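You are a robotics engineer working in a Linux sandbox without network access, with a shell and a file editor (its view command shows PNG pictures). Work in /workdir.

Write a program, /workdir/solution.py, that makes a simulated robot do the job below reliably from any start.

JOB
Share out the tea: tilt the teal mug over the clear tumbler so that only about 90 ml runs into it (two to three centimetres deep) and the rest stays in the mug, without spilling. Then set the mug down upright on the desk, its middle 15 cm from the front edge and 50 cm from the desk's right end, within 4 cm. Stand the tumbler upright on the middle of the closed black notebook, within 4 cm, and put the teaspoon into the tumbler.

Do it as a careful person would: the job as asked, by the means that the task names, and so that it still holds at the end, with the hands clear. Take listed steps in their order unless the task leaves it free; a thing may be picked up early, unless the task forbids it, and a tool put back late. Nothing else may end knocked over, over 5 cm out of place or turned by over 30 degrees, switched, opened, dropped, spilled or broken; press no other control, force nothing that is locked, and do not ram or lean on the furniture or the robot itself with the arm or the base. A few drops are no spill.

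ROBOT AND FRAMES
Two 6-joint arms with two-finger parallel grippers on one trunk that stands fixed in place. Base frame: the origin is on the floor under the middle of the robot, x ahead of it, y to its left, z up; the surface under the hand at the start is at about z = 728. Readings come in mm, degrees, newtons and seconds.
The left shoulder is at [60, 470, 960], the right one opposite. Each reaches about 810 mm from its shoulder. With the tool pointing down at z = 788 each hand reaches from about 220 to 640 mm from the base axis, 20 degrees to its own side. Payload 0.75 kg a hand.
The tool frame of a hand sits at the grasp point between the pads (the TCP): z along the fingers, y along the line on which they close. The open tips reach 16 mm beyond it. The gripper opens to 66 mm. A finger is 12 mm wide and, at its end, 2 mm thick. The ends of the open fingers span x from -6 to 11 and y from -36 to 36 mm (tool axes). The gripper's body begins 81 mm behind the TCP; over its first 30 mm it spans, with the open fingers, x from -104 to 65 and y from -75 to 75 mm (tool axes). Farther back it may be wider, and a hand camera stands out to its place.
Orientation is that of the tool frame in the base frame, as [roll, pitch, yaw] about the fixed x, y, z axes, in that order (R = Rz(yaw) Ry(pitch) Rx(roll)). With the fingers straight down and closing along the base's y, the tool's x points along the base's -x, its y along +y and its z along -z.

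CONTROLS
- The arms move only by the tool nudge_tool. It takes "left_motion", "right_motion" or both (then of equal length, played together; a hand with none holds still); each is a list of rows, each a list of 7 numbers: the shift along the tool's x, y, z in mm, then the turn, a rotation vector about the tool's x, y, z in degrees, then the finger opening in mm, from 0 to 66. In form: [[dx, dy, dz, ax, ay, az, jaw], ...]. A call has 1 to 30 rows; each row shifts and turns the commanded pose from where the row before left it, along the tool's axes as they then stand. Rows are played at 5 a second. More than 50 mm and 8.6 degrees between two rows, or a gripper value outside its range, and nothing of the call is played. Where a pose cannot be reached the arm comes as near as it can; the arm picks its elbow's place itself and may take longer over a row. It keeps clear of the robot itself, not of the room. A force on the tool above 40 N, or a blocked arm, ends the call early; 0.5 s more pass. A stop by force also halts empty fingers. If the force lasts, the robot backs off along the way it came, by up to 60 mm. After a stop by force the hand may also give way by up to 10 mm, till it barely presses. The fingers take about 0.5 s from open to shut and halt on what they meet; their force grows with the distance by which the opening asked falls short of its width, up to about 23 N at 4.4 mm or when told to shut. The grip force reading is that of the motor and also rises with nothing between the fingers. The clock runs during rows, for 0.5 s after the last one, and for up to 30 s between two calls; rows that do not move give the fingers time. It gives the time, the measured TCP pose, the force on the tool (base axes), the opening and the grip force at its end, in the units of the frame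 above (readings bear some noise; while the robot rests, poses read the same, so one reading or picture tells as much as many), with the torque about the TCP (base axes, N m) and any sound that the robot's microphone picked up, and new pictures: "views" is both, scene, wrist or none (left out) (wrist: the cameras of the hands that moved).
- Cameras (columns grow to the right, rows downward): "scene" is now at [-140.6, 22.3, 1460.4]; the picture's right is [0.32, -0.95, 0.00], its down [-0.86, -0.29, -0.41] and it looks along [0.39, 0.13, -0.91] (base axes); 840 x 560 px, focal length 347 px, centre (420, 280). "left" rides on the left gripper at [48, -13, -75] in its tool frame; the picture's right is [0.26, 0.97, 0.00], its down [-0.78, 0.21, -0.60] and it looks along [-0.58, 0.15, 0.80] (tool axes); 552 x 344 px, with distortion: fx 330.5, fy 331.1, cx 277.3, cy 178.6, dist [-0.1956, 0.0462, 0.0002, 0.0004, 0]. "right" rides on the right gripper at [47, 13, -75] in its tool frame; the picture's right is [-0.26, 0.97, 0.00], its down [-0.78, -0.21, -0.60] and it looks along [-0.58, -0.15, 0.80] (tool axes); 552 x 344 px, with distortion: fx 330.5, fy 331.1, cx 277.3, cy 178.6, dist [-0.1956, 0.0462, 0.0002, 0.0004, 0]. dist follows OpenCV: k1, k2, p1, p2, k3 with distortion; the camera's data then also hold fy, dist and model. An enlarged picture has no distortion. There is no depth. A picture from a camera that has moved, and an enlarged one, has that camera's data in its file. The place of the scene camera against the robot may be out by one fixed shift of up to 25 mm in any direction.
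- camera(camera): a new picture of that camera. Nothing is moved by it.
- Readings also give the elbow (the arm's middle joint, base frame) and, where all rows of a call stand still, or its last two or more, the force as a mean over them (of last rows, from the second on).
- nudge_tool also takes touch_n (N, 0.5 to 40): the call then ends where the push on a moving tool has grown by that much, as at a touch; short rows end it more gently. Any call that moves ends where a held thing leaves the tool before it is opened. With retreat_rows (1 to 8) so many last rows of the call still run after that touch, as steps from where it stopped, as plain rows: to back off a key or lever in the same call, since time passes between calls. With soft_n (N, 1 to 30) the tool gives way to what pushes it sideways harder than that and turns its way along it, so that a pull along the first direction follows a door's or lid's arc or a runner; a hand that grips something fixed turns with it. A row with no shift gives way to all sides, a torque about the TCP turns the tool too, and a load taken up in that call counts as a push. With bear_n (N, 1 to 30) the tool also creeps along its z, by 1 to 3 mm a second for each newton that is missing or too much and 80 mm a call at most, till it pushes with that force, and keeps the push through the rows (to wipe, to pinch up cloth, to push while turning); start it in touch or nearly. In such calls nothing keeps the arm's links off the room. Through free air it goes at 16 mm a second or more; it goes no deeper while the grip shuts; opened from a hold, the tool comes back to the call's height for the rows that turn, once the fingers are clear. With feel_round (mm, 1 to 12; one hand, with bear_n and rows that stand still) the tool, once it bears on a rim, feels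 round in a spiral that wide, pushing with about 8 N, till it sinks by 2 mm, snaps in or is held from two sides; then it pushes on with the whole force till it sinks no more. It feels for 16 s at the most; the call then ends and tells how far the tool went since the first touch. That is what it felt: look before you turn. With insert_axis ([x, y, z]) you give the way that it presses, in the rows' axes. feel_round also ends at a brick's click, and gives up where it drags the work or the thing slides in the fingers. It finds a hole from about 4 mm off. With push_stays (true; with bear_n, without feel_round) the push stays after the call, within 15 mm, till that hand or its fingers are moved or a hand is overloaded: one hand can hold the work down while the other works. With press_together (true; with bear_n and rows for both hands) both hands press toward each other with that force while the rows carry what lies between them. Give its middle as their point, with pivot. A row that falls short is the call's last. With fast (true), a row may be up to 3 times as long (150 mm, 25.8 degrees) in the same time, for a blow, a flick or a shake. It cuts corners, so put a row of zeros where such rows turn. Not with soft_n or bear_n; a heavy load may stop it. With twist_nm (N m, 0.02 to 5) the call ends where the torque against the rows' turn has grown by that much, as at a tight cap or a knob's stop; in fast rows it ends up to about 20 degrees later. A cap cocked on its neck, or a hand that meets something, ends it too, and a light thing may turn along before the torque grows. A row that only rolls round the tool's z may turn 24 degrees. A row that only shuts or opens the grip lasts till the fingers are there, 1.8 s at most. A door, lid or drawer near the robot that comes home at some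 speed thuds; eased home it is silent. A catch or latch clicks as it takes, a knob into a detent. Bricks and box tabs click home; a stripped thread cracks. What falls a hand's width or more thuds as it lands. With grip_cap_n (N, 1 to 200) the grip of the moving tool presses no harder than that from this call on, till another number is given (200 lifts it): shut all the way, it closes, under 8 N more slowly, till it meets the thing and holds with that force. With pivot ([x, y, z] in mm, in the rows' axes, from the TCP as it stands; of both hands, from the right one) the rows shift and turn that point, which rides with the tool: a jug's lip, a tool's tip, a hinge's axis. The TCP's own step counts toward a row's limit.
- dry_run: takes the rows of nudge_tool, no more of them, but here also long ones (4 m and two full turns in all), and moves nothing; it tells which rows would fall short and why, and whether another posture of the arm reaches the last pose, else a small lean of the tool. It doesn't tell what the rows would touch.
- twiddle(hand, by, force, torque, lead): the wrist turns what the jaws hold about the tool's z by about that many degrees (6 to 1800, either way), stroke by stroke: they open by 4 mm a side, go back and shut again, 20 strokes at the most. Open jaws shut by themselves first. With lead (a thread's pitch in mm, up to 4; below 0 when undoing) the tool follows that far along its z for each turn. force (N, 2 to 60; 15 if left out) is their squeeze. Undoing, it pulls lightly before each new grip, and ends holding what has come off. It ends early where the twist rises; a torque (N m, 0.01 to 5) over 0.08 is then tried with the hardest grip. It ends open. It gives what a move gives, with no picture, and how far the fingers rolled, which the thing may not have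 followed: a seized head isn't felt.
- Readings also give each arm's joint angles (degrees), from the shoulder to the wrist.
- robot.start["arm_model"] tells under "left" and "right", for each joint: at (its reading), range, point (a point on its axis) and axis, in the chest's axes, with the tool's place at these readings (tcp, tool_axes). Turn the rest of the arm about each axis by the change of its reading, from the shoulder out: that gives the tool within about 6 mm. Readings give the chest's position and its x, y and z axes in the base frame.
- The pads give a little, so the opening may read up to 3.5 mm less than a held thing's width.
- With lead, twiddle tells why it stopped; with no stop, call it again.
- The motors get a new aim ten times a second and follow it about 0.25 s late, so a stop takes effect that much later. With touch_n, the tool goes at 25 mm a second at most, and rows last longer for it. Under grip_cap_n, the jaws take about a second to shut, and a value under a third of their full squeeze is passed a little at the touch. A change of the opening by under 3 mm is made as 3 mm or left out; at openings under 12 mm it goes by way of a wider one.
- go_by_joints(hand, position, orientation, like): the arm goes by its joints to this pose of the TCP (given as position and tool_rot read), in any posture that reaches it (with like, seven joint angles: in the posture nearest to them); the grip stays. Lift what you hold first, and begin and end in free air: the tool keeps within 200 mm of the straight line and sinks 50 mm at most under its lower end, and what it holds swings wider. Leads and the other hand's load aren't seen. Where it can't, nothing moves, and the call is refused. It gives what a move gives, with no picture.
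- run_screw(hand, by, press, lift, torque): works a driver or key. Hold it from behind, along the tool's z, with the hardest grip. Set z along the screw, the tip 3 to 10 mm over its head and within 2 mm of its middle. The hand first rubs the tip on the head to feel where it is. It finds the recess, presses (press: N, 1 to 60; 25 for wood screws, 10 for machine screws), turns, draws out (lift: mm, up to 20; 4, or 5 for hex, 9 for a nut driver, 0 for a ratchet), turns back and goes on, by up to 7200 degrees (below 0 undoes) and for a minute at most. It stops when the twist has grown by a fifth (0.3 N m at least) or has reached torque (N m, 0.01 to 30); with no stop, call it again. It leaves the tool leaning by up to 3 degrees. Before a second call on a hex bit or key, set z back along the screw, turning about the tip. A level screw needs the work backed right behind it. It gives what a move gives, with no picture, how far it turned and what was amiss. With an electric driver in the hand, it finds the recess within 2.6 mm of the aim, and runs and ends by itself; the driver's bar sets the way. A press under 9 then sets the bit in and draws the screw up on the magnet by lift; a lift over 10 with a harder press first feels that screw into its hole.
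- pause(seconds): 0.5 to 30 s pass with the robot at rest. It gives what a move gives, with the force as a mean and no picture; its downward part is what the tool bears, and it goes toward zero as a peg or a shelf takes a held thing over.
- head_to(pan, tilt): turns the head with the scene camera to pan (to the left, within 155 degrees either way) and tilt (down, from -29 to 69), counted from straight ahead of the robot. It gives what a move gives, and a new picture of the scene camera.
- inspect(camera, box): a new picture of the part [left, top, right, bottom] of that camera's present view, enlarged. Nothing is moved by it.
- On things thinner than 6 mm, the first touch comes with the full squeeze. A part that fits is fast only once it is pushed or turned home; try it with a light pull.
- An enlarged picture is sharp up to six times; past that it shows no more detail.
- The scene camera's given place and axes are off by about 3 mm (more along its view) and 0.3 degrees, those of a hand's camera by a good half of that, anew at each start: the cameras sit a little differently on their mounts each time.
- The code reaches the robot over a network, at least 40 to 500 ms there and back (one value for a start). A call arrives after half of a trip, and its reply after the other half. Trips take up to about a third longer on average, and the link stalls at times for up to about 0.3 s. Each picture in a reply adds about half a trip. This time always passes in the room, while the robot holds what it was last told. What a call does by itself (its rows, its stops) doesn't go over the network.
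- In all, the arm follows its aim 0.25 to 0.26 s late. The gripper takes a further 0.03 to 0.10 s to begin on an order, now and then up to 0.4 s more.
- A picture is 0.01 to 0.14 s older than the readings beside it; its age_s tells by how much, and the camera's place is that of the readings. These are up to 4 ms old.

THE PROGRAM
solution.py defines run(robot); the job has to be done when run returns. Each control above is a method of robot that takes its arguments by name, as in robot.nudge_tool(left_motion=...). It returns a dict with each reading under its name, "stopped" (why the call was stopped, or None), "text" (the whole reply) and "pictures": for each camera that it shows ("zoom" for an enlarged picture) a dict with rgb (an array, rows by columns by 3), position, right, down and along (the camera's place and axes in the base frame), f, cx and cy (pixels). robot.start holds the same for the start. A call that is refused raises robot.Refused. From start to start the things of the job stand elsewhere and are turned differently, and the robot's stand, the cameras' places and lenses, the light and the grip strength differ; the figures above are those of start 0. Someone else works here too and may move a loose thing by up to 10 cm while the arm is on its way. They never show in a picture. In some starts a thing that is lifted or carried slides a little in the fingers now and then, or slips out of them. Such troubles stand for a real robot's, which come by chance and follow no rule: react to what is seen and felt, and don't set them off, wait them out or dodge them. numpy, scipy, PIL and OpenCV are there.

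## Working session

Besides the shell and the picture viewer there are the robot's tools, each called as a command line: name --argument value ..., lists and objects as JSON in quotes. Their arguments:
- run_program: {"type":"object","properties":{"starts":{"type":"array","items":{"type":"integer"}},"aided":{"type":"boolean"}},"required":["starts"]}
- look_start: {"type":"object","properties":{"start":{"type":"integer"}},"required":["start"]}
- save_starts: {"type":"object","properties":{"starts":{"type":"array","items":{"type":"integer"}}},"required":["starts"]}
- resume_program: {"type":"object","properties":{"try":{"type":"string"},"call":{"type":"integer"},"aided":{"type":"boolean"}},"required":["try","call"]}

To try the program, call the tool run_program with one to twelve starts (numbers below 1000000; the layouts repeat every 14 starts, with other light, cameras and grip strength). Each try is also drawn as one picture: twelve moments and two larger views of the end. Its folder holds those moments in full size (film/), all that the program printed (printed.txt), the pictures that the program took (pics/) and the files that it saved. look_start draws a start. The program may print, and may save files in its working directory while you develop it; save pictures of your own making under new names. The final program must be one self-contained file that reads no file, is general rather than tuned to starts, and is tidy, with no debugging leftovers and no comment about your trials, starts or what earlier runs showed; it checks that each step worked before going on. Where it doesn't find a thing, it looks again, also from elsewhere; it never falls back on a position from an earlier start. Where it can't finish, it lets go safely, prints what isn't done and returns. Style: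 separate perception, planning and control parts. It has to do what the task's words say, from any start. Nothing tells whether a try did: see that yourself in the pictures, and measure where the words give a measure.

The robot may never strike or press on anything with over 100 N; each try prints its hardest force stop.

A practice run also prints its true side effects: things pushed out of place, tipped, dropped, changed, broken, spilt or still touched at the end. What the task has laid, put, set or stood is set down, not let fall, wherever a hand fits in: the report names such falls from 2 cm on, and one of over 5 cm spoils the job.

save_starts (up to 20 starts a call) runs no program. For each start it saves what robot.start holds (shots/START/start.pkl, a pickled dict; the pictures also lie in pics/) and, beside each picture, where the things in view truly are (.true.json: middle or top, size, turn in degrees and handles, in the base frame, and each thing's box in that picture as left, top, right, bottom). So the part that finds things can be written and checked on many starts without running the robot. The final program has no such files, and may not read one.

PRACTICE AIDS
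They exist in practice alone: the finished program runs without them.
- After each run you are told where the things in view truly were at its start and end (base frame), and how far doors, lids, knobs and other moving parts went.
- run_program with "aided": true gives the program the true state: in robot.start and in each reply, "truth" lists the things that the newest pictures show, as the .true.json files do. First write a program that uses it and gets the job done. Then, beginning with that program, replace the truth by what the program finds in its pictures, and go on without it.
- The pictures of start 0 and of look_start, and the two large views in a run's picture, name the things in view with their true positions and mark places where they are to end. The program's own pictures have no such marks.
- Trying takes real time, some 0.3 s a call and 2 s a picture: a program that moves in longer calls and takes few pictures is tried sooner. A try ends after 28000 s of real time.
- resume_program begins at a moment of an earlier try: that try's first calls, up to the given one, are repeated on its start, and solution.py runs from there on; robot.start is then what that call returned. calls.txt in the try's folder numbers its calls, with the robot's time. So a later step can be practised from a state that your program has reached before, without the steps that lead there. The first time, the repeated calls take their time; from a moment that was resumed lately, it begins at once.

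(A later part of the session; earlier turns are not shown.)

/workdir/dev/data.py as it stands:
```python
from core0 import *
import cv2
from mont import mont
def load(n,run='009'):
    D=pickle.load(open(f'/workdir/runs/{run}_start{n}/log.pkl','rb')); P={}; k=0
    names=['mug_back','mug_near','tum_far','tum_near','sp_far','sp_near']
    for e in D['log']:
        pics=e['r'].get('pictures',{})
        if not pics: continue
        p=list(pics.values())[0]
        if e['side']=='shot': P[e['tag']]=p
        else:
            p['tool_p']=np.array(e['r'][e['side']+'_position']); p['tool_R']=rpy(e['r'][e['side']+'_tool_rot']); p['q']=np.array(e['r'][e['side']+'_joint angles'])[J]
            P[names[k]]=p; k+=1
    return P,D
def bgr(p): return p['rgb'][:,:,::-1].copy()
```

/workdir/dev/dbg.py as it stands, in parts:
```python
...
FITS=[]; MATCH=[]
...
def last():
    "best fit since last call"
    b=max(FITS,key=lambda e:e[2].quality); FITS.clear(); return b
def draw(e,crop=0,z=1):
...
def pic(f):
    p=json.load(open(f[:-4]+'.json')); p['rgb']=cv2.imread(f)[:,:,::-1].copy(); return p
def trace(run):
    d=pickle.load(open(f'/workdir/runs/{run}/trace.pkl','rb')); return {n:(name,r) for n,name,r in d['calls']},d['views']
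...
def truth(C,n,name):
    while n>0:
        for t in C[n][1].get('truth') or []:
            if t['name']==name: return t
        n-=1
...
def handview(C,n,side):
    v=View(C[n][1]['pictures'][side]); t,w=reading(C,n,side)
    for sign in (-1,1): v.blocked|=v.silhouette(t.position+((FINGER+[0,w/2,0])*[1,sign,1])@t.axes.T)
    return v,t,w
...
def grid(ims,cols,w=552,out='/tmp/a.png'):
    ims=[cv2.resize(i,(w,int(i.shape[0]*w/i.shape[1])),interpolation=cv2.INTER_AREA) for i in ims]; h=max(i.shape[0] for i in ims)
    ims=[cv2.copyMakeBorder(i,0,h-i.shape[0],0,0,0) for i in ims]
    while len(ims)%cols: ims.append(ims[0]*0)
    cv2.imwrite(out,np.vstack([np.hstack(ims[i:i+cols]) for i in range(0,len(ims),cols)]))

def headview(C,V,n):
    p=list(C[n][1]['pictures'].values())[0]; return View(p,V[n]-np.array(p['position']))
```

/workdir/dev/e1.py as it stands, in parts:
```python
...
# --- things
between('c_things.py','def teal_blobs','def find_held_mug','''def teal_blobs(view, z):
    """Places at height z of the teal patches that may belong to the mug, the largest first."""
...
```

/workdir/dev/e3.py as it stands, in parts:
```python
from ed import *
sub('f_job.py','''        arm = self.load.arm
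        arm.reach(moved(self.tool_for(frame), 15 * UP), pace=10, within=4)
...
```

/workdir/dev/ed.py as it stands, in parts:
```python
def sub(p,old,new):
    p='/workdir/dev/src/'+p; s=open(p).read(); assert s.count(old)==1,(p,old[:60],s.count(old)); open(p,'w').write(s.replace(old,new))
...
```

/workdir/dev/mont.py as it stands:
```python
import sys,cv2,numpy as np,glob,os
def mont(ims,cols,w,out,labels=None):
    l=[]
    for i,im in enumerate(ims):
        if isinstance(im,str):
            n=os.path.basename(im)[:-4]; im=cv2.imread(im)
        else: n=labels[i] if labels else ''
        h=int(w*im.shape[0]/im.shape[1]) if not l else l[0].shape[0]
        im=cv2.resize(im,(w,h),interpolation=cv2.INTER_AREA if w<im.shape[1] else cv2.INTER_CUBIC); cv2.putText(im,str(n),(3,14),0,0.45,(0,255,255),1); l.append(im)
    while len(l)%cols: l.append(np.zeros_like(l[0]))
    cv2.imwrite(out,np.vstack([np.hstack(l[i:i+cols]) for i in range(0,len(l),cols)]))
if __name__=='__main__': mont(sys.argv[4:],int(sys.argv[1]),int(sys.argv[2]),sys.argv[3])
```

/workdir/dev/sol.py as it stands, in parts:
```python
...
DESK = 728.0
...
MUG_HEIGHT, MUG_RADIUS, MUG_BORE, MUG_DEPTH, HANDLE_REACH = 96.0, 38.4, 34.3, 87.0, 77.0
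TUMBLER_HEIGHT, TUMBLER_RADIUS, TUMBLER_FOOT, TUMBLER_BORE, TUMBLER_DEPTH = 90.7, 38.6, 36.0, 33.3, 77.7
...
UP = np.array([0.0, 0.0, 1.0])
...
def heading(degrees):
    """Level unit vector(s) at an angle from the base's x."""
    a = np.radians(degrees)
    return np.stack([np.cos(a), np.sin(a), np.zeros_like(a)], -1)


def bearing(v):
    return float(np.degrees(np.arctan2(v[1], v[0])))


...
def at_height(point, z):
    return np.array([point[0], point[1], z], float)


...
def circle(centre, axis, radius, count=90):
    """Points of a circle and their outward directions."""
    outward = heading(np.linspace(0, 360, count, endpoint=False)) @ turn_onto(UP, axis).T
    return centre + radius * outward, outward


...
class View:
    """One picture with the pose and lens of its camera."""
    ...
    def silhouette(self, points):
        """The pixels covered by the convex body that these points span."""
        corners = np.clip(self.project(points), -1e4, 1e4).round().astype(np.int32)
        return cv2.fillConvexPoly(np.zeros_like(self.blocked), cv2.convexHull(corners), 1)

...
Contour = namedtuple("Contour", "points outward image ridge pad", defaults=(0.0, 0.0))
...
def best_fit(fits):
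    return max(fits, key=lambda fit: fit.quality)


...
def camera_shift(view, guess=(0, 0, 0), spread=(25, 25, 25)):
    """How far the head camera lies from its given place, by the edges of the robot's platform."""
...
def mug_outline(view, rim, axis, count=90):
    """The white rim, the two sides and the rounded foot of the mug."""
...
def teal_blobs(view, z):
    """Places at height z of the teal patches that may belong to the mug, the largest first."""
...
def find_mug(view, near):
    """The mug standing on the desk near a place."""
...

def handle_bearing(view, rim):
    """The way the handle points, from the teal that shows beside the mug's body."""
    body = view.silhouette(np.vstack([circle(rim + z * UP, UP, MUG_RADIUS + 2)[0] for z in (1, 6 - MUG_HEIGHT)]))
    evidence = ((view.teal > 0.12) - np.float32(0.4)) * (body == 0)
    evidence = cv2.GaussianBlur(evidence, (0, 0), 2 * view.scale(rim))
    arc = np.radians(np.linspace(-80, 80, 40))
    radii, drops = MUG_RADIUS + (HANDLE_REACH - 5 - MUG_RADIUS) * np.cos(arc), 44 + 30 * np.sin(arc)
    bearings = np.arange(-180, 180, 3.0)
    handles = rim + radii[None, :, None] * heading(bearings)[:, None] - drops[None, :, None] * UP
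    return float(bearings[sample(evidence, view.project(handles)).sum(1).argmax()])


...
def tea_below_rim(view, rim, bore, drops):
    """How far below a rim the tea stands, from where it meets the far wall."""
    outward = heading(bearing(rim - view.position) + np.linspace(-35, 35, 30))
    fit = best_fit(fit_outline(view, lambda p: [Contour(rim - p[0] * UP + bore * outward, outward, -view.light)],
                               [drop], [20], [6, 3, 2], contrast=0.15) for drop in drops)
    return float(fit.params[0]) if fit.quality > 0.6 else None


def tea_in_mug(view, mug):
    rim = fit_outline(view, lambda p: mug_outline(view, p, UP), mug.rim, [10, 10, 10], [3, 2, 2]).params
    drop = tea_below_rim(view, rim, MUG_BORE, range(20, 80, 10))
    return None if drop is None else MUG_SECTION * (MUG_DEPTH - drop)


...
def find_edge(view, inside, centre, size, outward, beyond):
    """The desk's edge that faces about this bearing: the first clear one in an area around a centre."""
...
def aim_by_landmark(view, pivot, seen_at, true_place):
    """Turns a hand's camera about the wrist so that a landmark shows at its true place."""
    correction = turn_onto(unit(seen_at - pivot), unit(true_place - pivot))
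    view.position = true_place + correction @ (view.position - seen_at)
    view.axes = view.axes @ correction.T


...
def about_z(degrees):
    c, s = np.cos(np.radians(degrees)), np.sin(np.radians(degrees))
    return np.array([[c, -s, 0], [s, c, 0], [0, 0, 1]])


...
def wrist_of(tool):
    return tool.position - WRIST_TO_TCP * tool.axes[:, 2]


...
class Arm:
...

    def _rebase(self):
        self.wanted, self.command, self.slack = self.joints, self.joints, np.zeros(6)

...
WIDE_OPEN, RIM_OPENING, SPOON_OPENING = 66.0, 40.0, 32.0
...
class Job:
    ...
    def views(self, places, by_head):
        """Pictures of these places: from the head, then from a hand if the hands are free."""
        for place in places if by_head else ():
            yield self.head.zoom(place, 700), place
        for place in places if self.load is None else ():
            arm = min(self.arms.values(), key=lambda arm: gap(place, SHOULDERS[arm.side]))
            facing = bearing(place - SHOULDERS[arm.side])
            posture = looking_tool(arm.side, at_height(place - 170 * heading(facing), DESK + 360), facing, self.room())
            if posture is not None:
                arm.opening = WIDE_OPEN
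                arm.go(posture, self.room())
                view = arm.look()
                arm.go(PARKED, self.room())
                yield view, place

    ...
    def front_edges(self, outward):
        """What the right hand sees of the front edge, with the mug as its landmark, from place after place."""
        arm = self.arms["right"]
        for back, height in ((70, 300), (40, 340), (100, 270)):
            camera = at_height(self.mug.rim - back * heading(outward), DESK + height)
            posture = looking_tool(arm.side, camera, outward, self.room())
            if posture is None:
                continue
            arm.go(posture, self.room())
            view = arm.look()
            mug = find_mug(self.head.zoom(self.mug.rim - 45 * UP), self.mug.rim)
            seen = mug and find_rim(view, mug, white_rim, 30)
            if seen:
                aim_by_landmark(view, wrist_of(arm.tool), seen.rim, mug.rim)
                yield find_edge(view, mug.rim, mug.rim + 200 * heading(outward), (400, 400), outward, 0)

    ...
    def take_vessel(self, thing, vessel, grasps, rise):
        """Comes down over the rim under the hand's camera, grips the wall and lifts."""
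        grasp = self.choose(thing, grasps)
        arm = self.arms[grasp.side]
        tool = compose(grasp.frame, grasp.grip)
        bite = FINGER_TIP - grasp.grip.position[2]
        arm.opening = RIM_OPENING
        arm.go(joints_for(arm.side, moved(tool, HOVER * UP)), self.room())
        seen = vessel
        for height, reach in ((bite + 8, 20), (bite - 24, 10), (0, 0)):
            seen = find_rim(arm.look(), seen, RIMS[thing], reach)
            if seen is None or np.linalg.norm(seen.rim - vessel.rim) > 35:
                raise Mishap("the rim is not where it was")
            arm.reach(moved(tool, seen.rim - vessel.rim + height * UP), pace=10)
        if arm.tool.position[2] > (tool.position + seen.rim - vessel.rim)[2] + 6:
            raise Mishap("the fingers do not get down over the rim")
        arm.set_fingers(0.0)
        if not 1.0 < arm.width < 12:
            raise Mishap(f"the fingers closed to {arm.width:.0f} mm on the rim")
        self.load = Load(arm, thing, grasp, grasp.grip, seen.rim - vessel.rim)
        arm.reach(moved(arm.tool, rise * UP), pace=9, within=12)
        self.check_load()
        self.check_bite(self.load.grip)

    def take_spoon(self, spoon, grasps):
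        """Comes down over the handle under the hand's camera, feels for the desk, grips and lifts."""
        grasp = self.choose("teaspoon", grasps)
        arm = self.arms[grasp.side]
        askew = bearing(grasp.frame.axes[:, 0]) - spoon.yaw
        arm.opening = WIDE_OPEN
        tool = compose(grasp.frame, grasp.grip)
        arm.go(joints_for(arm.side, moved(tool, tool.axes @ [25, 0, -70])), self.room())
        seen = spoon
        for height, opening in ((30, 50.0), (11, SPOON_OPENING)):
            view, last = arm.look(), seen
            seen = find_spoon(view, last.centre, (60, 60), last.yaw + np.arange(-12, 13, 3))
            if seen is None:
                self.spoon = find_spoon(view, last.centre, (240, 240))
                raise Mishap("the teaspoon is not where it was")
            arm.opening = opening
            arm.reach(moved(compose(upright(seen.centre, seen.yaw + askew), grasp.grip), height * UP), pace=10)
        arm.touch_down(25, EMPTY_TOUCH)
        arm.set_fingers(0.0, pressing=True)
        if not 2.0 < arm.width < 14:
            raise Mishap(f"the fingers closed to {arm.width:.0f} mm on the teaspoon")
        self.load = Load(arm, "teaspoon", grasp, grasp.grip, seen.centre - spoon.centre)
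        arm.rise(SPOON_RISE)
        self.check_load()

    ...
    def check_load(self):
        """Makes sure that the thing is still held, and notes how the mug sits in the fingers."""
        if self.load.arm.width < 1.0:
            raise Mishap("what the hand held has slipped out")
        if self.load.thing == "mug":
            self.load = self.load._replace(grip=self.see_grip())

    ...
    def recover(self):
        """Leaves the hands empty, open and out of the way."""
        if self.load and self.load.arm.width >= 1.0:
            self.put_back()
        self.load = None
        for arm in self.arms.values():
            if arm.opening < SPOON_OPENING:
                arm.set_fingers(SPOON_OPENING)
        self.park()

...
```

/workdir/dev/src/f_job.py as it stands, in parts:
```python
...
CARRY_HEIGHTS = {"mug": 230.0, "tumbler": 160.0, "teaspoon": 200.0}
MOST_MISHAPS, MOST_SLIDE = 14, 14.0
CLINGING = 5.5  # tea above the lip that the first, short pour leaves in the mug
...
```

View /tmp/a.png

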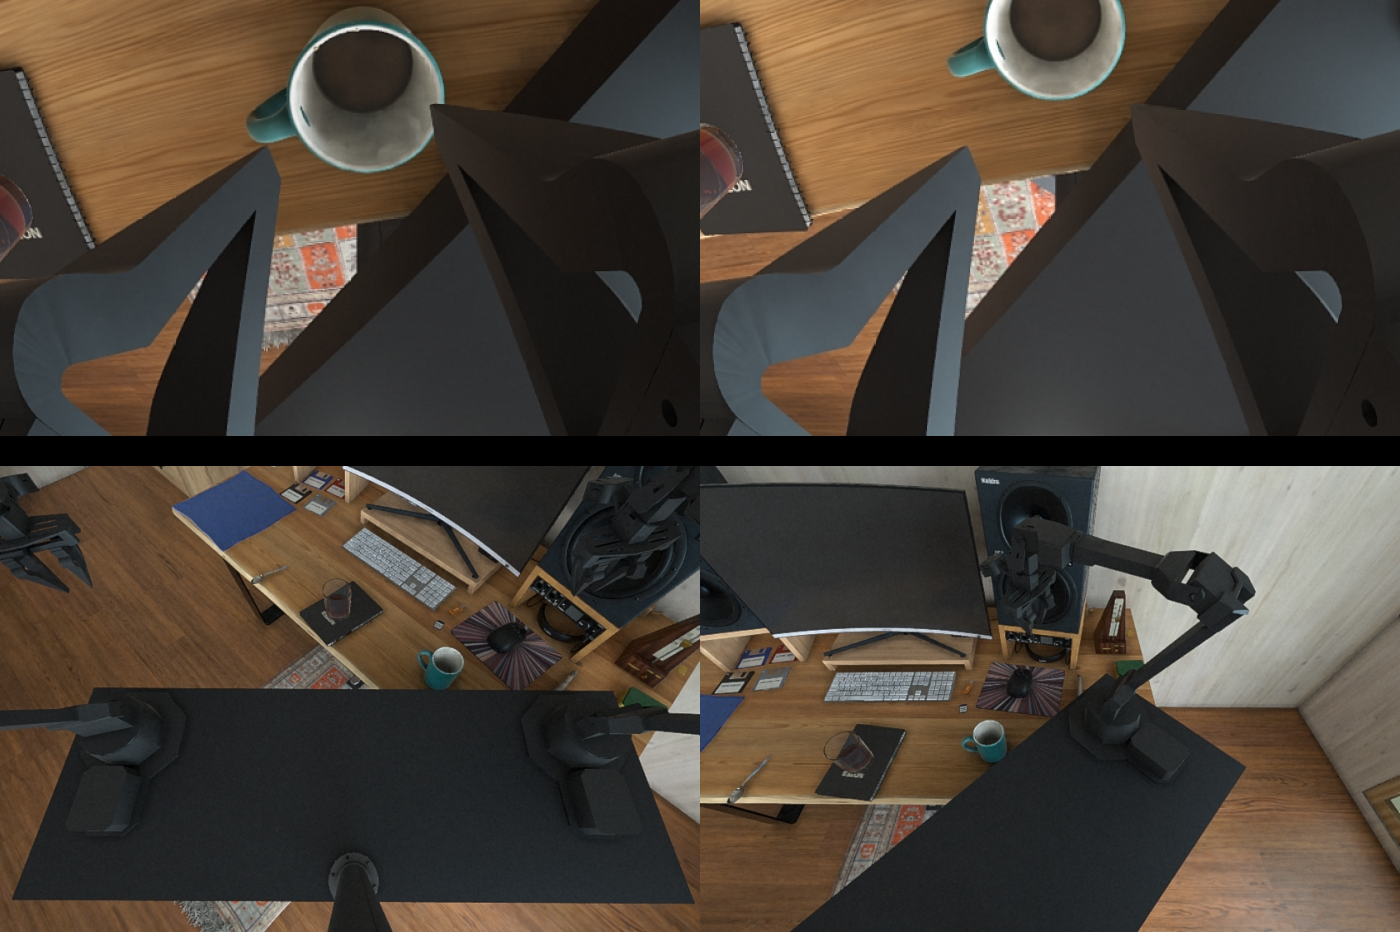

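```bash
cd /workdir/runs/023_start102; ls pics | grep png | head -40 | tr '\n' ' '; cd /workdir/dev; cat > t32.py <<'E'
from dbg import *
import os
R='/workdir/runs/023_start102/pics/'
fs=sorted(glob.glob(R+'*_scene.png'))
v=View(pic(fs[1])); sh=camera_shift(v); print(sh)
ims=[]
for f in sorted(glob.glob(R+'*_zoom.png'))[4:40]:
    v=View(pic(f),sh)
    if v.focal[0]<1500: continue
    b=teal_blobs(v,DESK+45)
    if not b: continue
    m=find_mug(v,b[0]); FITS.clear()
    if m is None: continue
    t=tea_in_mug(v,m); FITS.pop(0); print([ (round(e[2].params[0]),round(e[2].quality,2)) for e in FITS]); e=last()
    print(os.path.basename(f),m.rim,t); ims.append(draw(e))
grid(ims[:4],2,700)
E
python t32.py; grep -h "closed to" ../runs/*/log.txt | sort | uniq -c
```

```text
000_left.png 000_right.png 000_scene.png 004_scene.png 005_zoom.png 006_zoom.png 007_zoom.png 008_scene.png 009_scene.png 014_right.png 015_zoom.png 020_zoom.png 021_zoom.png 022_zoom.png 023_zoom.png 024_zoom.png 025_zoom.png 026_zoom.png 027_zoom.png 028_zoom.png 029_zoom.png 031_zoom.png 032_zoom.png 033_zoom.png 034_zoom.png 035_zoom.png 036_zoom.png 037_zoom.png 038_zoom.png 039_zoom.png 040_zoom.png 042_zoom.png 043_zoom.png 044_zoom.png 045_zoom.png 046_zoom.png 050_right.png 053_right.png 055_right.png 061_right.png [  2.3 -12.3   3.6]
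[(20, np.float64(0.0)), (30, np.float64(0.0)), (40, np.float64(0.0)), (57, np.float64(0.77)), (57, np.float64(0.77)), (79, np.float64(0.07))]
021_zoom.png [ 368.9 -242.8  824. ] 112.18116373944069
[(20, np.float64(0.0)), (30, np.float64(0.0)), (40, np.float64(0.0)), (57, np.float64(0.67)), (57, np.float64(0.67)), (79, np.float64(0.03))]
023_zoom.png [ 369.2 -242.9  824. ] 112.05632226036276
[(20, np.float64(0.0)), (30, np.float64(0.0)), (44, np.float64(0.0)), (57, np.float64(0.57)), (57, np.float64(0.57)), (79, np.float64(0.03))]
024_zoom.png [ 369.  -242.8  824. ] None
[(20, np.float64(0.0)), (30, np.float64(0.0)), (40, np.float64(0.0)), (57, np.float64(0.7)), (57, np.float64(0.7)), (80, np.float64(0.07))]
026_zoom.png [ 368.9 -242.8  824. ] 112.24584297785142
[(20, np.float64(0.0)), (30, np.float64(0.0)), (40, np.float64(0.0)), (57, np.float64(0.63)), (57, np.float64(0.67)), (80, np.float64(0.03))]
027_zoom.png [ 369.2 -242.9  824. ] 112.17155149039672
[(20, np.float64(0.0)), (30, np.float64(0.0)), (44, np.float64(0.0)), (57, np.float64(0.53)), (57, np.float64(0.53)), (79, np.float64(0.03))]
028_zoom.png [ 368.9 -242.8  824. ] None
[(20, np.float64(0.0)), (30, np.float64(0.0)), (40, np.float64(0.0)), (57, np.float64(0.67)), (57, np.float64(0.67)), (79, np.float64(0.07))]
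031_zoom.png [ 369.  -242.8  824. ] 112.06044504948106
[(20, np.float64(0.0)), (30, np.float64(0.0)), (40, np.float64(0.0)), (57, np.float64(0.57)), (57, np.float64(0.57)), (80, np.float64(0.03))]
032_zoom.png [ 369.2 -242.9  824. ] None
[(20, np.float64(0.0)), (30, np.float64(0.0)), (44, np.float64(0.0)), (57, np.float64(0.57)), (57, np.float64(0.57)), (79, np.float64(0.03))]
033_zoom.png [ 369.  -242.8  824. ] None
[(20, np.float64(0.0)), (30, np.float64(0.0)), (40, np.float64(0.0)), (57, np.float64(0.67)), (57, np.float64(0.67)), (79, np.float64(0.07))]
035_zoom.png [ 369.  -242.8  824. ] 112.2191808274654
[(20, np.float64(0.0)), (30, np.float64(0.0)), (40, np.float64(0.0)), (57, np.float64(0.63)), (57, np.float64(0.63)), (79, np.float64(0.03))]
036_zoom.png [ 369.2 -242.9  824. ] 111.95296748553024
[(20, np.float64(0.0)), (30, np.float64(0.0)), (40, np.float64(0.0)), (57, np.float64(0.5)), (57, np.float64(0.5)), (79, np.float64(0.03))]
037_zoom.png [ 369.  -242.8  824. ] None
[(20, np.float64(0.0)), (30, np.float64(0.0)), (40, np.float64(0.0)), (57, np.float64(0.6)), (57, np.float64(0.6)), (80, np.float64(0.1))]
039_zoom.png [ 368.9 -242.8  824. ] None
[(20, np.float64(0.0)), (30, np.float64(0.0)), (41, np.float64(0.0)), (57, np.float64(0.57)), (57, np.float64(0.57)), (79, np.float64(0.03))]
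040_zoom.png [ 369.2 -242.9  824. ] None
[(20, np.float64(0.0)), (30, np.float64(0.0)), (44, np.float64(0.0)), (57, np.float64(0.6)), (57, np.float64(0.6)), (79, np.float64(0.03))]
042_zoom.png [ 368.9 -242.8  824. ] None
[(20, np.float64(0.0)), (30, np.float64(0.0)), (37, np.float64(0.0)), (57, np.float64(0.67)), (57, np.float64(0.67)), (79, np.float64(0.07))]
044_zoom.png [ 368.9 -242.8  824. ] 112.2362891716146
[(20, np.float64(0.0)), (30, np.float64(0.0)), (40, np.float64(0.0)), (57, np.float64(0.57)), (57, np.float64(0.57)), (80, np.float64(0.03))]
045_zoom.png [ 369.2 -242.9  824. ] None
[(20, np.float64(0.0)), (30, np.float64(0.0)), (44, np.float64(0.0)), (57, np.float64(0.67)), (57, np.float64(0.67)), (79, np.float64(0.03))]
046_zoom.png [ 369.  -242.8  824. ] 112.17217167287242
[(20, np.float64(0.0)), (30, np.float64(0.0)), (40, np.float64(0.0)), (50, np.float64(0.0)), (60, np.float64(0.0)), (70, np.float64(0.0))]
068_zoom.png [ 286.9 -132.4  824. ] None
[(12, np.float64(0.3)), (30, np.float64(0.0)), (40, np.float64(0.0)), (52, np.float64(0.0)), (61, np.float64(0.03)), (82, np.float64(0.13))]
107_zoom.png [ 348.8 -274.9  824. ] None
[(13, np.float64(0.08)), (30, np.float64(0.0)), (40, np.float64(0.0)), (50, np.float64(0.0)), (61, np.float64(0.0)), (80, np.float64(0.07))]
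109_zoom.png [ 349. -275.  824.] None
      1 MISHAP in put_spoon the fingers closed to 2 mm on the teaspoon
      1 MISHAP in take_spoon the fingers closed to 2 mm on the teaspoon
```

View /tmp/a.png

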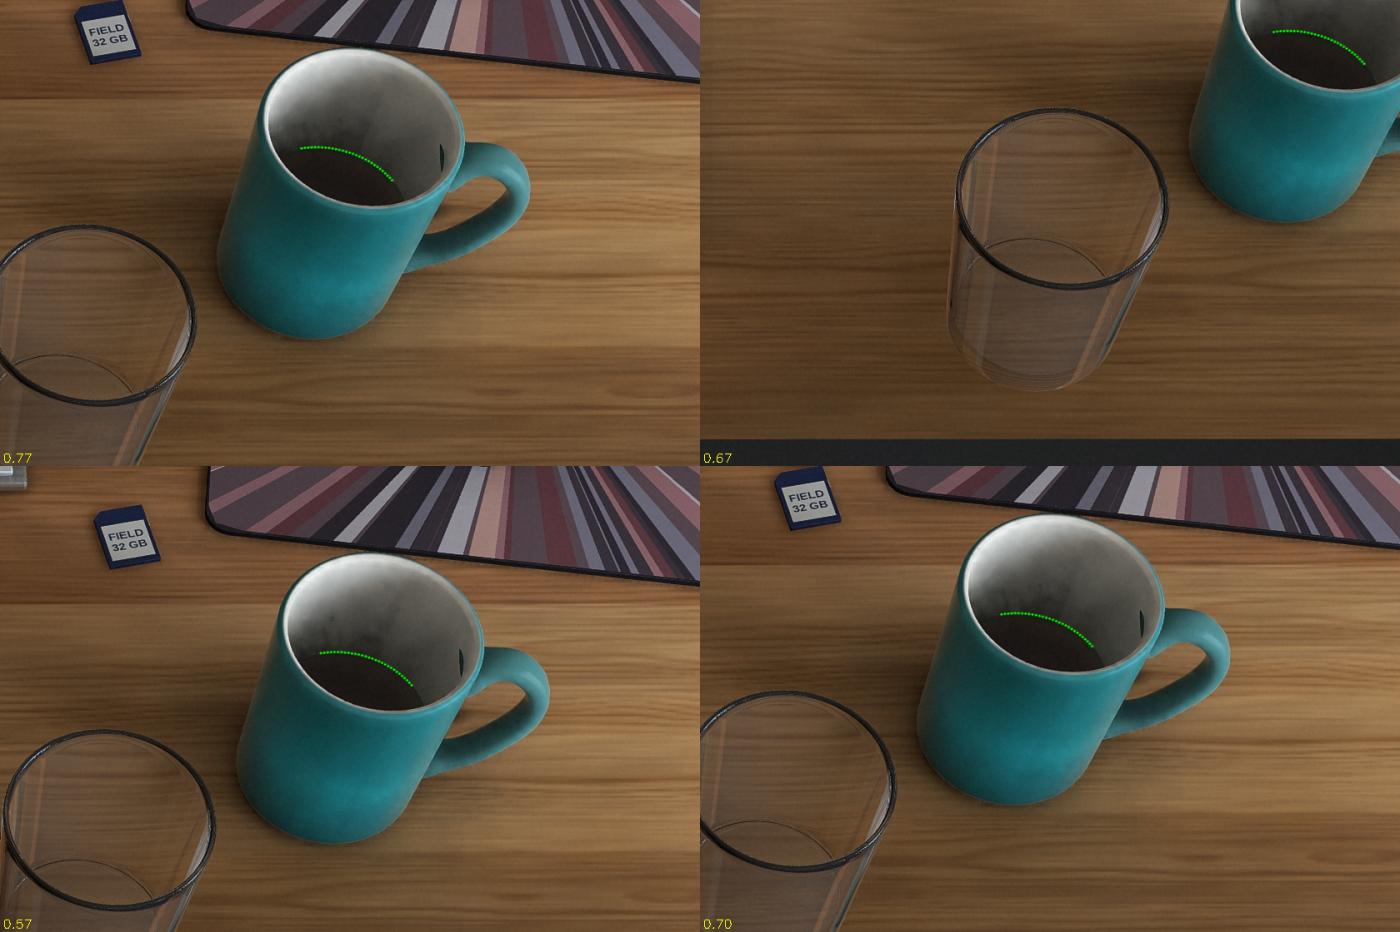

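```bash
cd /workdir/dev; cat > t33.py <<'E'
from dbg import *
import os,re
def cands(view,rim,bore,drops,con):
    outward = heading(bearing(rim - view.position) + np.linspace(-35, 35, 30))
    fs=[_f(view, lambda p: [Contour(rim - p[0] * UP + bore * outward, outward, -view.light)],[drop], [20], [6, 3, 2], contrast=con) for drop in drops]
    b=best_fit(fs); o=max([f.quality for f in fs if abs(f.params[0]-b.params[0])>3],default=0)
    return f"{b.params[0]:4.1f} {b.quality:.2f}/{o:.2f}"
import dbg; _f=dbg._fo
for d in sorted(glob.glob('/workdir/runs/0[12]*')):
    run=os.path.basename(d)
    if run<'018' or not os.path.exists(d+'/trace.pkl'): continue
    L=open(d+'/log.txt').read().split('\n'); C,V=trace(run); s=run
    for i,l in enumerate(L):
        m=re.search(r'tea_in_(mug|tumbler): .* pic=(\d+)',l)
        if not m: continue
        key='find_mug' if m[1]=='mug' else 'find_tumbler'
        prev=[x for x in L[:i] if key+': rim' in x]
        rim=np.array(re.search(r'rim\[(.*?)\]',prev[-1 if m[1]=='mug' or len(prev)<2 else -2])[1].split(),float)
        v=headview(C,V,int(m[2]))
        if m[1]=='mug':
            rim=_f(v, lambda p: mug_outline(v, p, UP), rim, [10, 10, 10], [3, 2, 2]).params
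            s+=' M '+' | '.join(cands(v,rim,MUG_BORE,range(20,80,10),c) for c in (.15,.08,.05))
        else: s+=' T '+' | '.join(cands(v,rim,TUMBLER_BORE,range(30,80,8),c) for c in (.15,.08))
    print(s[:200])
E
python t33.py
```

```text
018_start12 M 47.7 1.00/0.00 | 47.7 1.00/0.00 | 47.7 1.00/0.50 T 54.5 1.00/0.10 | 54.5 1.00/0.17
018_start4 M 49.3 0.97/0.00 | 49.3 1.00/0.00 | 49.3 1.00/0.23 M 49.3 1.00/0.00 | 49.3 1.00/0.00 | 49.3 1.00/0.20
018_start8 M 45.9 1.00/0.33 | 45.9 1.00/0.33 | 45.9 1.00/0.40 T 57.6 0.60/0.03 | 57.7 0.60/0.30
018_start9 M 53.8 0.90/0.00 | 53.8 0.97/0.23 | 53.8 0.97/0.43 T 53.2 0.97/0.13 | 53.2 0.97/0.17
019_start4
019_start8
020_start10 M 45.9 1.00/0.00 | 45.9 1.00/0.17 | 45.9 1.00/0.47 T 55.1 0.93/0.07 | 55.1 0.93/0.27
020_start11 M 49.6 1.00/0.00 | 49.6 1.00/0.00 | 49.6 1.00/0.23 T 56.1 1.00/0.00 | 56.1 1.00/0.30 T 49.3 1.00/0.00 | 49.3 1.00/0.47
020_start12 M 47.7 1.00/0.00 | 47.7 1.00/0.00 | 47.7 1.00/0.07 T 53.1 1.00/0.03 | 53.1 1.00/0.10
020_start13 M 46.1 1.00/0.03 | 46.1 1.00/0.27 | 46.1 1.00/0.43 T 52.5 1.00/0.07 | 52.5 1.00/0.30
020_start4 M 49.3 1.00/0.00 | 49.3 1.00/0.00 | 49.3 1.00/0.20 T 49.8 1.00/0.07 | 49.8 1.00/0.10
020_start6 M 46.1 1.00/0.03 | 46.1 1.00/0.03 | 46.1 1.00/0.33 M 46.1 1.00/0.00 | 46.1 1.00/0.03 | 46.1 1.00/0.30 T 54.6 1.00/0.17 | 54.6 1.00/0.20
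021_start14 M 52.1 1.00/0.03 | 52.1 1.00/0.20 | 52.1 1.00/0.47 T 50.8 0.70/0.20 | 50.8 0.70/0.23
021_start15 M 52.1 1.00/0.23 | 52.1 1.00/0.33 | 52.1 1.00/0.53 T 61.0 0.97/0.03 | 61.0 0.97/0.17 T 51.2 1.00/0.20 | 51.2 1.00/0.40
021_start16 M 53.6 1.00/0.00 | 53.6 1.00/0.03 | 53.6 1.00/0.20 T 51.2 0.70/0.17 | 51.2 0.70/0.30
021_start17 M 51.3 1.00/0.03 | 51.3 1.00/0.13 | 51.3 1.00/0.27 T 50.7 1.00/0.23 | 50.7 1.00/0.37
021_start19 M 54.4 0.93/0.10 | 54.4 1.00/0.47 | 54.4 1.00/0.30 T 52.9 1.00/0.13 | 52.9 1.00/0.37
021_start21 M 52.2 1.00/0.00 | 52.2 1.00/0.00 | 52.2 1.00/0.27 T 51.1 1.00/0.17 | 51.1 1.00/0.27
022_start22 M 46.8 1.00/0.33 | 46.8 1.00/0.33 | 46.8 1.00/0.60 T 55.4 0.97/0.00 | 55.4 0.97/0.20
022_start23 M 47.2 1.00/0.10 | 47.2 1.00/0.23 | 47.2 1.00/0.70 T 51.9 1.00/0.03 | 51.9 1.00/0.07
022_start28 M 51.4 1.00/0.03 | 51.4 1.00/0.10 | 51.4 1.00/0.13 T 54.5 0.97/0.03 | 54.5 0.97/0.10
022_start31 M 56.5 0.93/0.03 | 56.5 1.00/0.10 | 56.5 1.00/0.20 T 50.5 1.00/0.07 | 50.4 1.00/0.20
022_start32 M 45.2 1.00/0.03 | 45.2 1.00/0.13 | 45.2 1.00/0.17 T 50.1 1.00/0.03 | 50.1 1.00/0.17
022_start33 M 50.0 1.00/0.27 | 50.0 1.00/0.43 | 50.0 1.00/0.20 T 59.5 1.00/0.17 | 59.5 1.00/0.33 T 49.2 1.00/0.10 | 49.2 1.00/0.27
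022_start35 M 45.2 1.00/0.00 | 45.2 1.00/0.13 | 45.2 1.00/0.50 T 53.7 0.93/0.07 | 53.7 0.93/0.13
024_start107
```

```bash
cd /workdir/runs; grep -h -B3 "MISHAP in check_load" */log.txt | grep -o "w=[-0-9.]*" | sort | uniq -c; echo spoon widths; for f in 0[12]*/log.txt; do awk '/^take_spoon/{f=1} f&&/n=3 at/{match($0,/w=[0-9.]+/); w=substr($0,RSTART+2,RLENGTH-2); if(w<20){printf "%s ",w; f=0}}' $f; done; echo; cat ../dev/ed.py; ls ../dev/t*.py | tr '\n' ' '; grep -l "find_edge" ../dev/t*.py
```

```text
spoon widths
1.6 
def sub(p,old,new):
    p='/workdir/dev/src/'+p; s=open(p).read(); assert s.count(old)==1,(p,old[:60],s.count(old)); open(p,'w').write(s.replace(old,new))
def between(p,a,b,new):
    p='/workdir/dev/src/'+p; s=open(p).read(); i=s.index(a); j=s.index(b,i) if b else len(s); open(p,'w').write(s[:i]+new+s[j:])
../dev/t1.py ../dev/t10.py ../dev/t11.py ../dev/t12.py ../dev/t13.py ../dev/t14.py ../dev/t15.py ../dev/t16.py ../dev/t17.py ../dev/t18.py ../dev/t19.py ../dev/t2.py ../dev/t20.py ../dev/t21.py ../dev/t22.py ../dev/t23.py ../dev/t24.py ../dev/t25.py ../dev/t26.py ../dev/t27.py ../dev/t28.py ../dev/t29.py ../dev/t3.py ../dev/t30.py ../dev/t31.py ../dev/t32.py ../dev/t33.py ../dev/t4.py ../dev/t5.py ../dev/t6.py ../dev/t7.py ../dev/t8.py ../dev/t9.py ../dev/tracer.py ../dev/t3.py
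../dev/tracer.py
```

```bash
cd /workdir/runs; python - <<'E'
import glob,re
for f in sorted(glob.glob('0[12]*/log.txt')):
    L=open(f).read().split('\n'); out=[]; sp=False
    for i,l in enumerate(L):
        if l.startswith('take_spoon'): sp=True; g=L[i+1].split('teaspoon')[-1]
        m=re.search(r' w=([0-9.]+)',l)
        if sp and m and float(m[1])<20: out.append((g,m[1])); sp=False
        if 'slipped' in l and 'check_load' in l: out.append(('slip',[re.search(r' w=([0-9.]+)',x)[1] for x in L[i-4:i] if ' w=' in x]))
    if out: print(f[:-8],out)
E
cat ../dev/t3.py | head -30
```

```text
015_start0 [('  [100] l n=28 at [383.2 431.5 946.6] err [ 1.4 -5.9 -0. ] w=66.0 t=188', '7.5')]
015_start1 [('  [99] l n=18 at [383.1 456.3 946.2] err [ 0.  -6.  -2.9] w=65.9 t=201', '7.3')]
016_start2 [('  [114] l n=25 at [418.6 224.9 813.8] err [-2.5 -7.3 -0.2] w=66.0 t=234', '7.1')]
016_start3 [('  [212] l n=20 at [410.7 345.2 809.4] err [-1.4 -7.7 -1. ] w=66.0 t=391', '7.7'), ('  [236] l n=20 at [395.1 359.7 807. ] err [-2.2 -3.9 -3.4] w=66.0 t=439', '7.1')]
016_start4 [('  [131] l n=15 at [269.9 361.4 816.3] err [-0.4 -7.1 -0.7] w=65.7 t=250', '7.0')]
018_start8 [('  [133] l n=22 at [407.8 282.7 810.4] err [-1.7 -9.8 -0. ] w=66.0 t=245', '7.0')]
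018_start9 [('  [95] l n=18 at [537.1 422.9 986.6] err [-0.4 -8.3 -5.5] w=66.0 t=174', '6.6')]
020_start10 [('  [110] l n=24 at [381.9 356.9 808.6] err [-0.9 -9.6 -1.8] w=66.1 t=194', '7.2')]
020_start12 [('  [100] l n=18 at [349.4 430.3 933.1] err [-1.  -2.3 -3.3] w=65.5 t=194', '7.0')]
020_start13 [('  [127] l n=22 at [376.5 450.  941.6] err [-0.6 -5.2 -3.8] w=65.9 t=219', '6.8')]
020_start4 [('  [152] l n=15 at [270.2 367.4 815.1] err [-0.1 -1.  -1.9] w=65.9 t=308', '7.2')]
020_start6 [('  [159] l n=18 at [339.3 442.8 930.5] err [-2.2 -3.8 -2.1] w=66.0 t=303', '7.2')]
021_start14 [(' 12 left face 180 lean -10', '7.7')]
021_start15 [(' 12 left face -110 lean -10', '7.5')]
021_start16 [(' 12 left face 102 lean -0', '7.3')]
021_start17 [(' 12 left face -54 lean -10', '7.3')]
021_start19 [(' 12 left face -56 lean -10', '7.2')]
022_start22 [(' 12 left face 68 lean -10', '7.2')]
022_start28 [(' 12 left face 180 lean -10', '7.3')]
022_start31 [(' 12 left face -54 lean -10', '8.1')]
022_start32 [(' 9 left face -26 lean 10', '7.0')]
022_start33 [(' 12 left face -56 lean -10', '6.9')]
022_start35 [(' 12 left face -7 lean -10', '7.5')]
024_start107 [(' 1 left face 140 lean 20', '1.6')]
from dbg import *
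from data import load
from scipy.signal import find_peaks
_el=sol.edge_lengths; SC=[]
def el(*a):
    r=_el(*a); SC.append(r); return r
sol.edge_lengths=el
def pk(d,o,ref):
    s=np.max([r[0] for r in SC],0); x=(SC[6][1]-d)@heading(o)-ref; SC.clear()
    k=find_peaks(s,height=25,distance=20)[0]; return [(int(x[i]),int(s[i])) for i in k]
if __name__=='__main__':
  for i,n in enumerate((3,4,5,7,8,9)):
    P,D=load(n); T=D['T']; sh=camera_shift(View(P['wide'])); t0=time.time()
    sh2=camera_shift(View(P['rightwide']),sh,(20,20,0.5)); print(n,sh,sh2)
    V={k:View(P[k],sh) for k in('wide','right3','mug')}
    m=T['mug']; c=np.array(m['centre'])-19*heading(m['yaw']); mug=find_mug(V['mug'],c)
    g=wood_grain(V['right3'],c); G=T['desk front']['yaw']; d=np.array(T['desk front']['top'])
    e=find_edge(View(P['rightwide'],sh2),c,c+600*heading(g)+150*heading(g+90),(1000,700),g,60)
    print('  end',round((e.point-d)@heading(G)-670),round(e.outward-G,1),pk(d,G,670))
    v=View(P['mug_back']); w=find_rim(v,mug,white_rim,30); aim_by_landmark(v,P['mug_back']['tool_p']-200*P['mug_back']['tool_R'][:,2],w.rim,mug.rim)
    f=find_edge(v,c,c+200*heading(e.outward-90),(400,400),e.outward-90,0)
    print('  front',w.rim-mug.rim,round((f.point-d)@heading(G-90)-130),round(f.outward-G+90,1),pk(d,G-90,130),round(time.time()-t0,1))
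```

```bash
cd /workdir/runs; grep -h -B4 "slipped" */log.txt | grep -o " w=[-0-9.]*" | sort | uniq -c | head; python - <<'E'
import pickle,glob,collections
c=collections.Counter()
for f in sorted(glob.glob('/workdir/runs/0[01]*/trace.pkl'))[:14]:
    d=pickle.load(open(f,'rb'))
    for n,name,r in d['calls']:
        for s in('left','right'):
            w=r.get(s+'_width')
            if w is not None and w<2.5: c[(round(w,1),round(r[s+'_grasp_force']))]+=1
print(c)
E
grep -h "slip\|left the" */printed.txt */log.txt | sort | uniq -c
```

```text
Counter({(0.0, 20): 2, (0.0, 25): 2, (1.4, 33): 1, (0.0, 21): 1, (0.0, 19): 1})
      1 MISHAP in pour the right arm was stopped in row 7 (right hand): the held thing left the tool
      1 MISHAP in put_spoon the left arm was stopped in row 8 (left hand): the held thing left the tool
      2 MISHAP in share_tea the right arm stopped: stopped in row 9 (right hand): the held thing left the tool; the commanded pose is now the measured one
      2 MISHAP in share_tea the right arm was stopped in row 10 (right hand): the held thing left the tool
      1 MISHAP in share_tea the right arm was stopped in row 7 (right hand): the held thing left the tool
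      1 MISHAP in share_tea the right arm was stopped in row 9 (right hand): the held thing left the tool
      1 MISHAP in take_spoon the left arm was stopped in row 8 (left hand): the held thing left the tool
      2 MISHAP in take_vessel the right arm stopped: stopped in row 9 (right hand): the held thing left the tool; the commanded pose is now the measured one
      2 MISHAP in take_vessel the right arm was stopped in row 10 (right hand): the held thing left the tool
      1 MISHAP in take_vessel the right arm was stopped in row 8 (right hand): the held thing left the tool
      1 MISHAP in take_vessel the right arm was stopped in row 9 (right hand): the held thing left the tool
      1 STOPPED stopped in row 10 (right hand): the held thing left the tool; the commanded pose is now the measured one | 51.8
      1 STOPPED stopped in row 10 (right hand): the held thing left the tool; the commanded pose is now the measured one | 75.5
      1 STOPPED stopped in row 7 (right hand): the held thing left the tool; the commanded pose is now the measured one | 127.0
      1 STOPPED stopped in row 8 (left hand): the held thing left the tool; the commanded pose is now the measured one | 410.9
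      1 STOPPED stopped in row 8 (right hand): the held thing left the tool; the commanded pose is now the measured one | 83.7
      1 STOPPED stopped in row 9 (right hand): the held thing left the tool; the commanded pose is now the measured one | 126.4
      1 STOPPED stopped in row 9 (right hand): the held thing left the tool; the commanded pose is now the measured one | clock: 60.8
      1 STOPPED stopped in row 9 (right hand): the held thing left the tool; the commanded pose is now the measured one | clock: 62.4
      1 While putting the teaspoon into the tumbler: the left arm was stopped in row 8 (left hand): the held thing left the tool.
      1 While sharing the tea: the right arm stopped: stopped in row 9 (right hand): the held thing left the tool; the commanded pose is now the measured one.
      2 While sharing the tea: the right arm was stopped in row 10 (right hand): the held thing left the tool.
      1 While sharing the tea: the right arm was stopped in row 7 (right hand): the held thing left the tool.
      1 While sharing the tea: the right arm was stopped in row 9 (right hand): the held thing left the tool.
      1 [46, 16, 0] : the held thing left the tool
      2 sol.Mishap: the right arm stopped: stopped in row 9 (right hand): the held thing left the tool; the commanded pose is now the measured one
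```

```bash
cd /workdir/dev; python - <<'E'
from ed import *
sub('c_things.py','[drop], [20], [6, 3, 2], contrast=0.15) for drop in drops)\n    return float(fit.params[0]) if fit.quality > 0.6 else None','[drop], [20], [6, 3, 2], contrast=0.08) for drop in drops)\n    return float(fit.params[0]) if fit.quality > 0.52 else None')
sub('f_job.py','''        for back, height in ((70, 300), (40, 340), (100, 270)):
            camera = at_height(self.mug.rim - back * heading(outward), DESK + height)
''','''        arm.opening = WIDE_OPEN
        for back, left, height in ((70, 0, 300), (50, 70, 330), (100, -40, 280)):
            camera = at_height(self.mug.rim + about_z(outward) @ [-back, -left, 0], DESK + height)
''')
sub('f_job.py','''                yield find_edge(view, mug.rim, mug.rim + 200 * heading(outward), (400, 400), outward, 0)''','''                view.block_mug(mug)
                yield find_edge(view, mug.rim, mug.rim + 230 * heading(outward), (400, 400), outward, 0)''')
sub('f_job.py','view.block_mug(mug)','view.blocked |= mug_silhouette(view, mug.rim)')
sub('c_things.py','''def handle_bearing(view, rim):
    """The way the handle points, from the teal that shows beside the mug's body."""
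    body = view.silhouette(np.vstack([circle(rim + z * UP, UP, MUG_RADIUS + 2)[0] for z in (1, 6 - MUG_HEIGHT)]))
    evidence = ((view.teal > 0.12) - np.float32(0.4)) * (body == 0)
''','''def mug_silhouette(view, rim):
    return view.silhouette(np.vstack([circle(rim + z * UP, UP, MUG_RADIUS + 2)[0] for z in (1, 6 - MUG_HEIGHT)]))


def handle_bearing(view, rim):
    """The way the handle points, from the teal that shows beside the mug's body."""
    evidence = ((view.teal > 0.12) - np.float32(0.4)) * (mug_silhouette(view, rim) == 0)
''')
sub('f_job.py','if not 1.0 < arm.width < 12:','if not arm.holds or arm.width > 12:')
sub('f_job.py','if not 2.0 < arm.width < 14:','if not arm.holds or arm.width > 14:')
sub('f_job.py','if self.load.arm.width < 1.0:','if not self.load.arm.holds:')
sub('f_job.py','if self.load and self.load.arm.width >= 1.0:','if self.load and self.load.arm.holds:')
sub('e_arm.py','''    def _rebase(self):''','''    @property
    def holds(self):
        """Whether something keeps the shut fingers apart."""
        return self.width > 0.7

    def _rebase(self):''')
E
python build.py; sed -i 's/MOST_MISHAPS, MOST_SLIDE = 14, 14.0/MOST_MISHAPS, MOST_SLIDE = 2, 14.0/' sol.py
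cat > t34.py <<'E'
from dbg import *
import os,re
for d in sorted(glob.glob('/workdir/runs/0[12]*')):
    run=os.path.basename(d)
    if run<'018' or not os.path.exists(d+'/trace.pkl'): continue
    L=open(d+'/log.txt').read().split('\n'); C,V=trace(run); s=run; out=None
    T=truth(C,max(C),'desk front'); G=T['yaw']; dd=np.array(T['top'])
    for i,l in enumerate(L):
        m=re.search(r'find_edge: (.*) q=.* pic=(\d+)',l)
        if not m: continue
        if out is None:
            if 'out' in m[1]: out=float(m[1].split('out')[1])-90
            continue
        P=lambda key:np.array(re.search(r'rim\[(.*?)\]',[x for x in L[:i] if key+': rim' in x][-1])[1].split(),float)
        v,t,w=handview(C,int(m[2]),'right'); rim=P('find_mug'); aim_by_landmark(v,wrist_of(t),P('find_rim'),rim)
        for k in (0,1):
            if k: v.blocked|=mug_silhouette(v,rim)
            f=find_edge(v,rim,rim+(200+30*k)*heading(out),(400,400),out,0)
            s+=' '+str(f and round((f.point-dd)@heading(G-90)-130+13))
        s+=' |'
    print(s,end='; ')
E
python t34.py
```

```text
1692 lines
018_start12 -8 -8 |; 018_start4 -2 -2 |; 018_start8 8 8 |; 018_start9 -1 -1 |; 019_start4; 019_start8; 020_start10 -7 -7 |; 020_start11 -9 -9 |; 020_start12 -8 -8 |; 020_start13 -2 -4 |; 020_start4 -3 -3 |; 020_start6 4 4 |; 021_start14 3 3 |; 021_start15 5 5 |; 021_start16 -3 -3 |; 021_start17 -3 -3 |; 021_start19 7 7 |; 021_start21 0 0 |; 022_start22 4 4 |; 022_start23 5 7 |; 022_start28 6 6 |; 022_start31 -3 -3 |; 022_start32 -2 -2 |; 022_start33 3 3 |; 022_start35 0 0 |; 024_start107 None None | -112 -7 |; 
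```

resume_program --try "023_start107" --call 144 --aided true

```text
start 107: the program ran to its end; ended at 386 s after 52 calls; force stops 0; side effects: none; picture: runs/025_start107/film.png
truly, at the start (base frame, mm): mug middle [297.0, -211.0, 775.0], turned 41.0 degrees; tumbler middle [433.0, -158.0, 774.0], turned 177.0 degrees; desk front top [378.0, -95.0, 728.0], turned -135.0 degrees; notebook middle [483.0, 35.0, 734.0], turned 38.0 degrees; teaspoon middle [639.0, 270.0, 735.0], turned 128.0 degrees; monitor power button middle [535.0, -415.0, 868.0], slid to -0.0 (shut 0.0, open 2.0); memory card middle [444.0, -257.0, 729.0], turned -123.0 degrees
truly, at the end (base frame, mm): mug middle [273.0, -219.0, 775.0], turned 55.0 degrees; tumbler middle [482.0, 45.0, 787.0], turned -163.0 degrees; desk front top [378.0, -95.0, 728.0], turned -135.0 degrees; notebook middle [483.0, 35.0, 734.0], turned 38.0 degrees; teaspoon middle [489.0, 34.0, 808.0], turned 110.0 degrees; monitor mix knob middle [420.0, -550.0, 848.0], turned to 135.0 degrees (shut 0.0, open 270.0); input two release tab middle [453.0, -527.0, 857.0], turned to -0.0 degrees (shut 0.0, open 30.0); input two gain knob middle [436.0, -539.0, 849.0], turned to 0.0 degrees (shut 0.0, open 270.0); main volume knob middle [362.0, -590.0, 842.0], turned to 45.0 degrees (shut 0.0, open 270.0); headphone volume knob middle [338.0, -607.0, 849.0], turned to 0.0 degrees (shut 0.0, open 270.0); input one gain knob middle [471.0, -514.0, 849.0], turned to 0.0 degrees (shut 0.0, open 270.0); input one release tab middle [489.0, -503.0, 857.0], turned to -0.0 degrees (shut 0.0, open 30.0); headphone plug middle [344.0, -615.0, 822.0], turned -145.0 degrees; monitor power button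 middle [535.0, -415.0, 868.0], slid to -0.0 (shut 0.0, open 2.0); right mouse button middle [396.0, -481.0, 762.0], slid to -0.0 (shut 0.0, open 1.0); scroll wheel middle [409.0, -473.0, 760.0], turned to 0.0 degrees (shut 0.0, open 360.0)
truly, parts that move: monitor power button slides from 0 (shut) to 2 (open) mm: -0 at the start, -0 to -0 on the way, -0 at the end; monitor mix knob turns from 0 (shut) to 270 (open) degrees: 135 at the start, 135 to 135 on the way, 135 at the end; input two gain knob turns from 0 (shut) to 270 (open) degrees: 0 at the start, 0 to 0 on the way, 0 at the end; main volume knob turns from 0 (shut) to 270 (open) degrees: 45 at the start, 45 to 45 on the way, 45 at the end; headphone volume knob turns from 0 (shut) to 270 (open) degrees: 0 at the start, 0 to 0 on the way, 0 at the end; input one gain knob turns from 0 (shut) to 270 (open) degrees: 0 at the start, 0 to 0 on the way, 0 at the end; right mouse button slides from 0 (shut) to 1 (open) mm: -0 at the start, -0 to -0 on the way, -0 at the end; scroll wheel turns from 0 (shut) to 360 (open) degrees: 0 at the start, 0 to 0 on the way, 0 at the end
The job is done.
```

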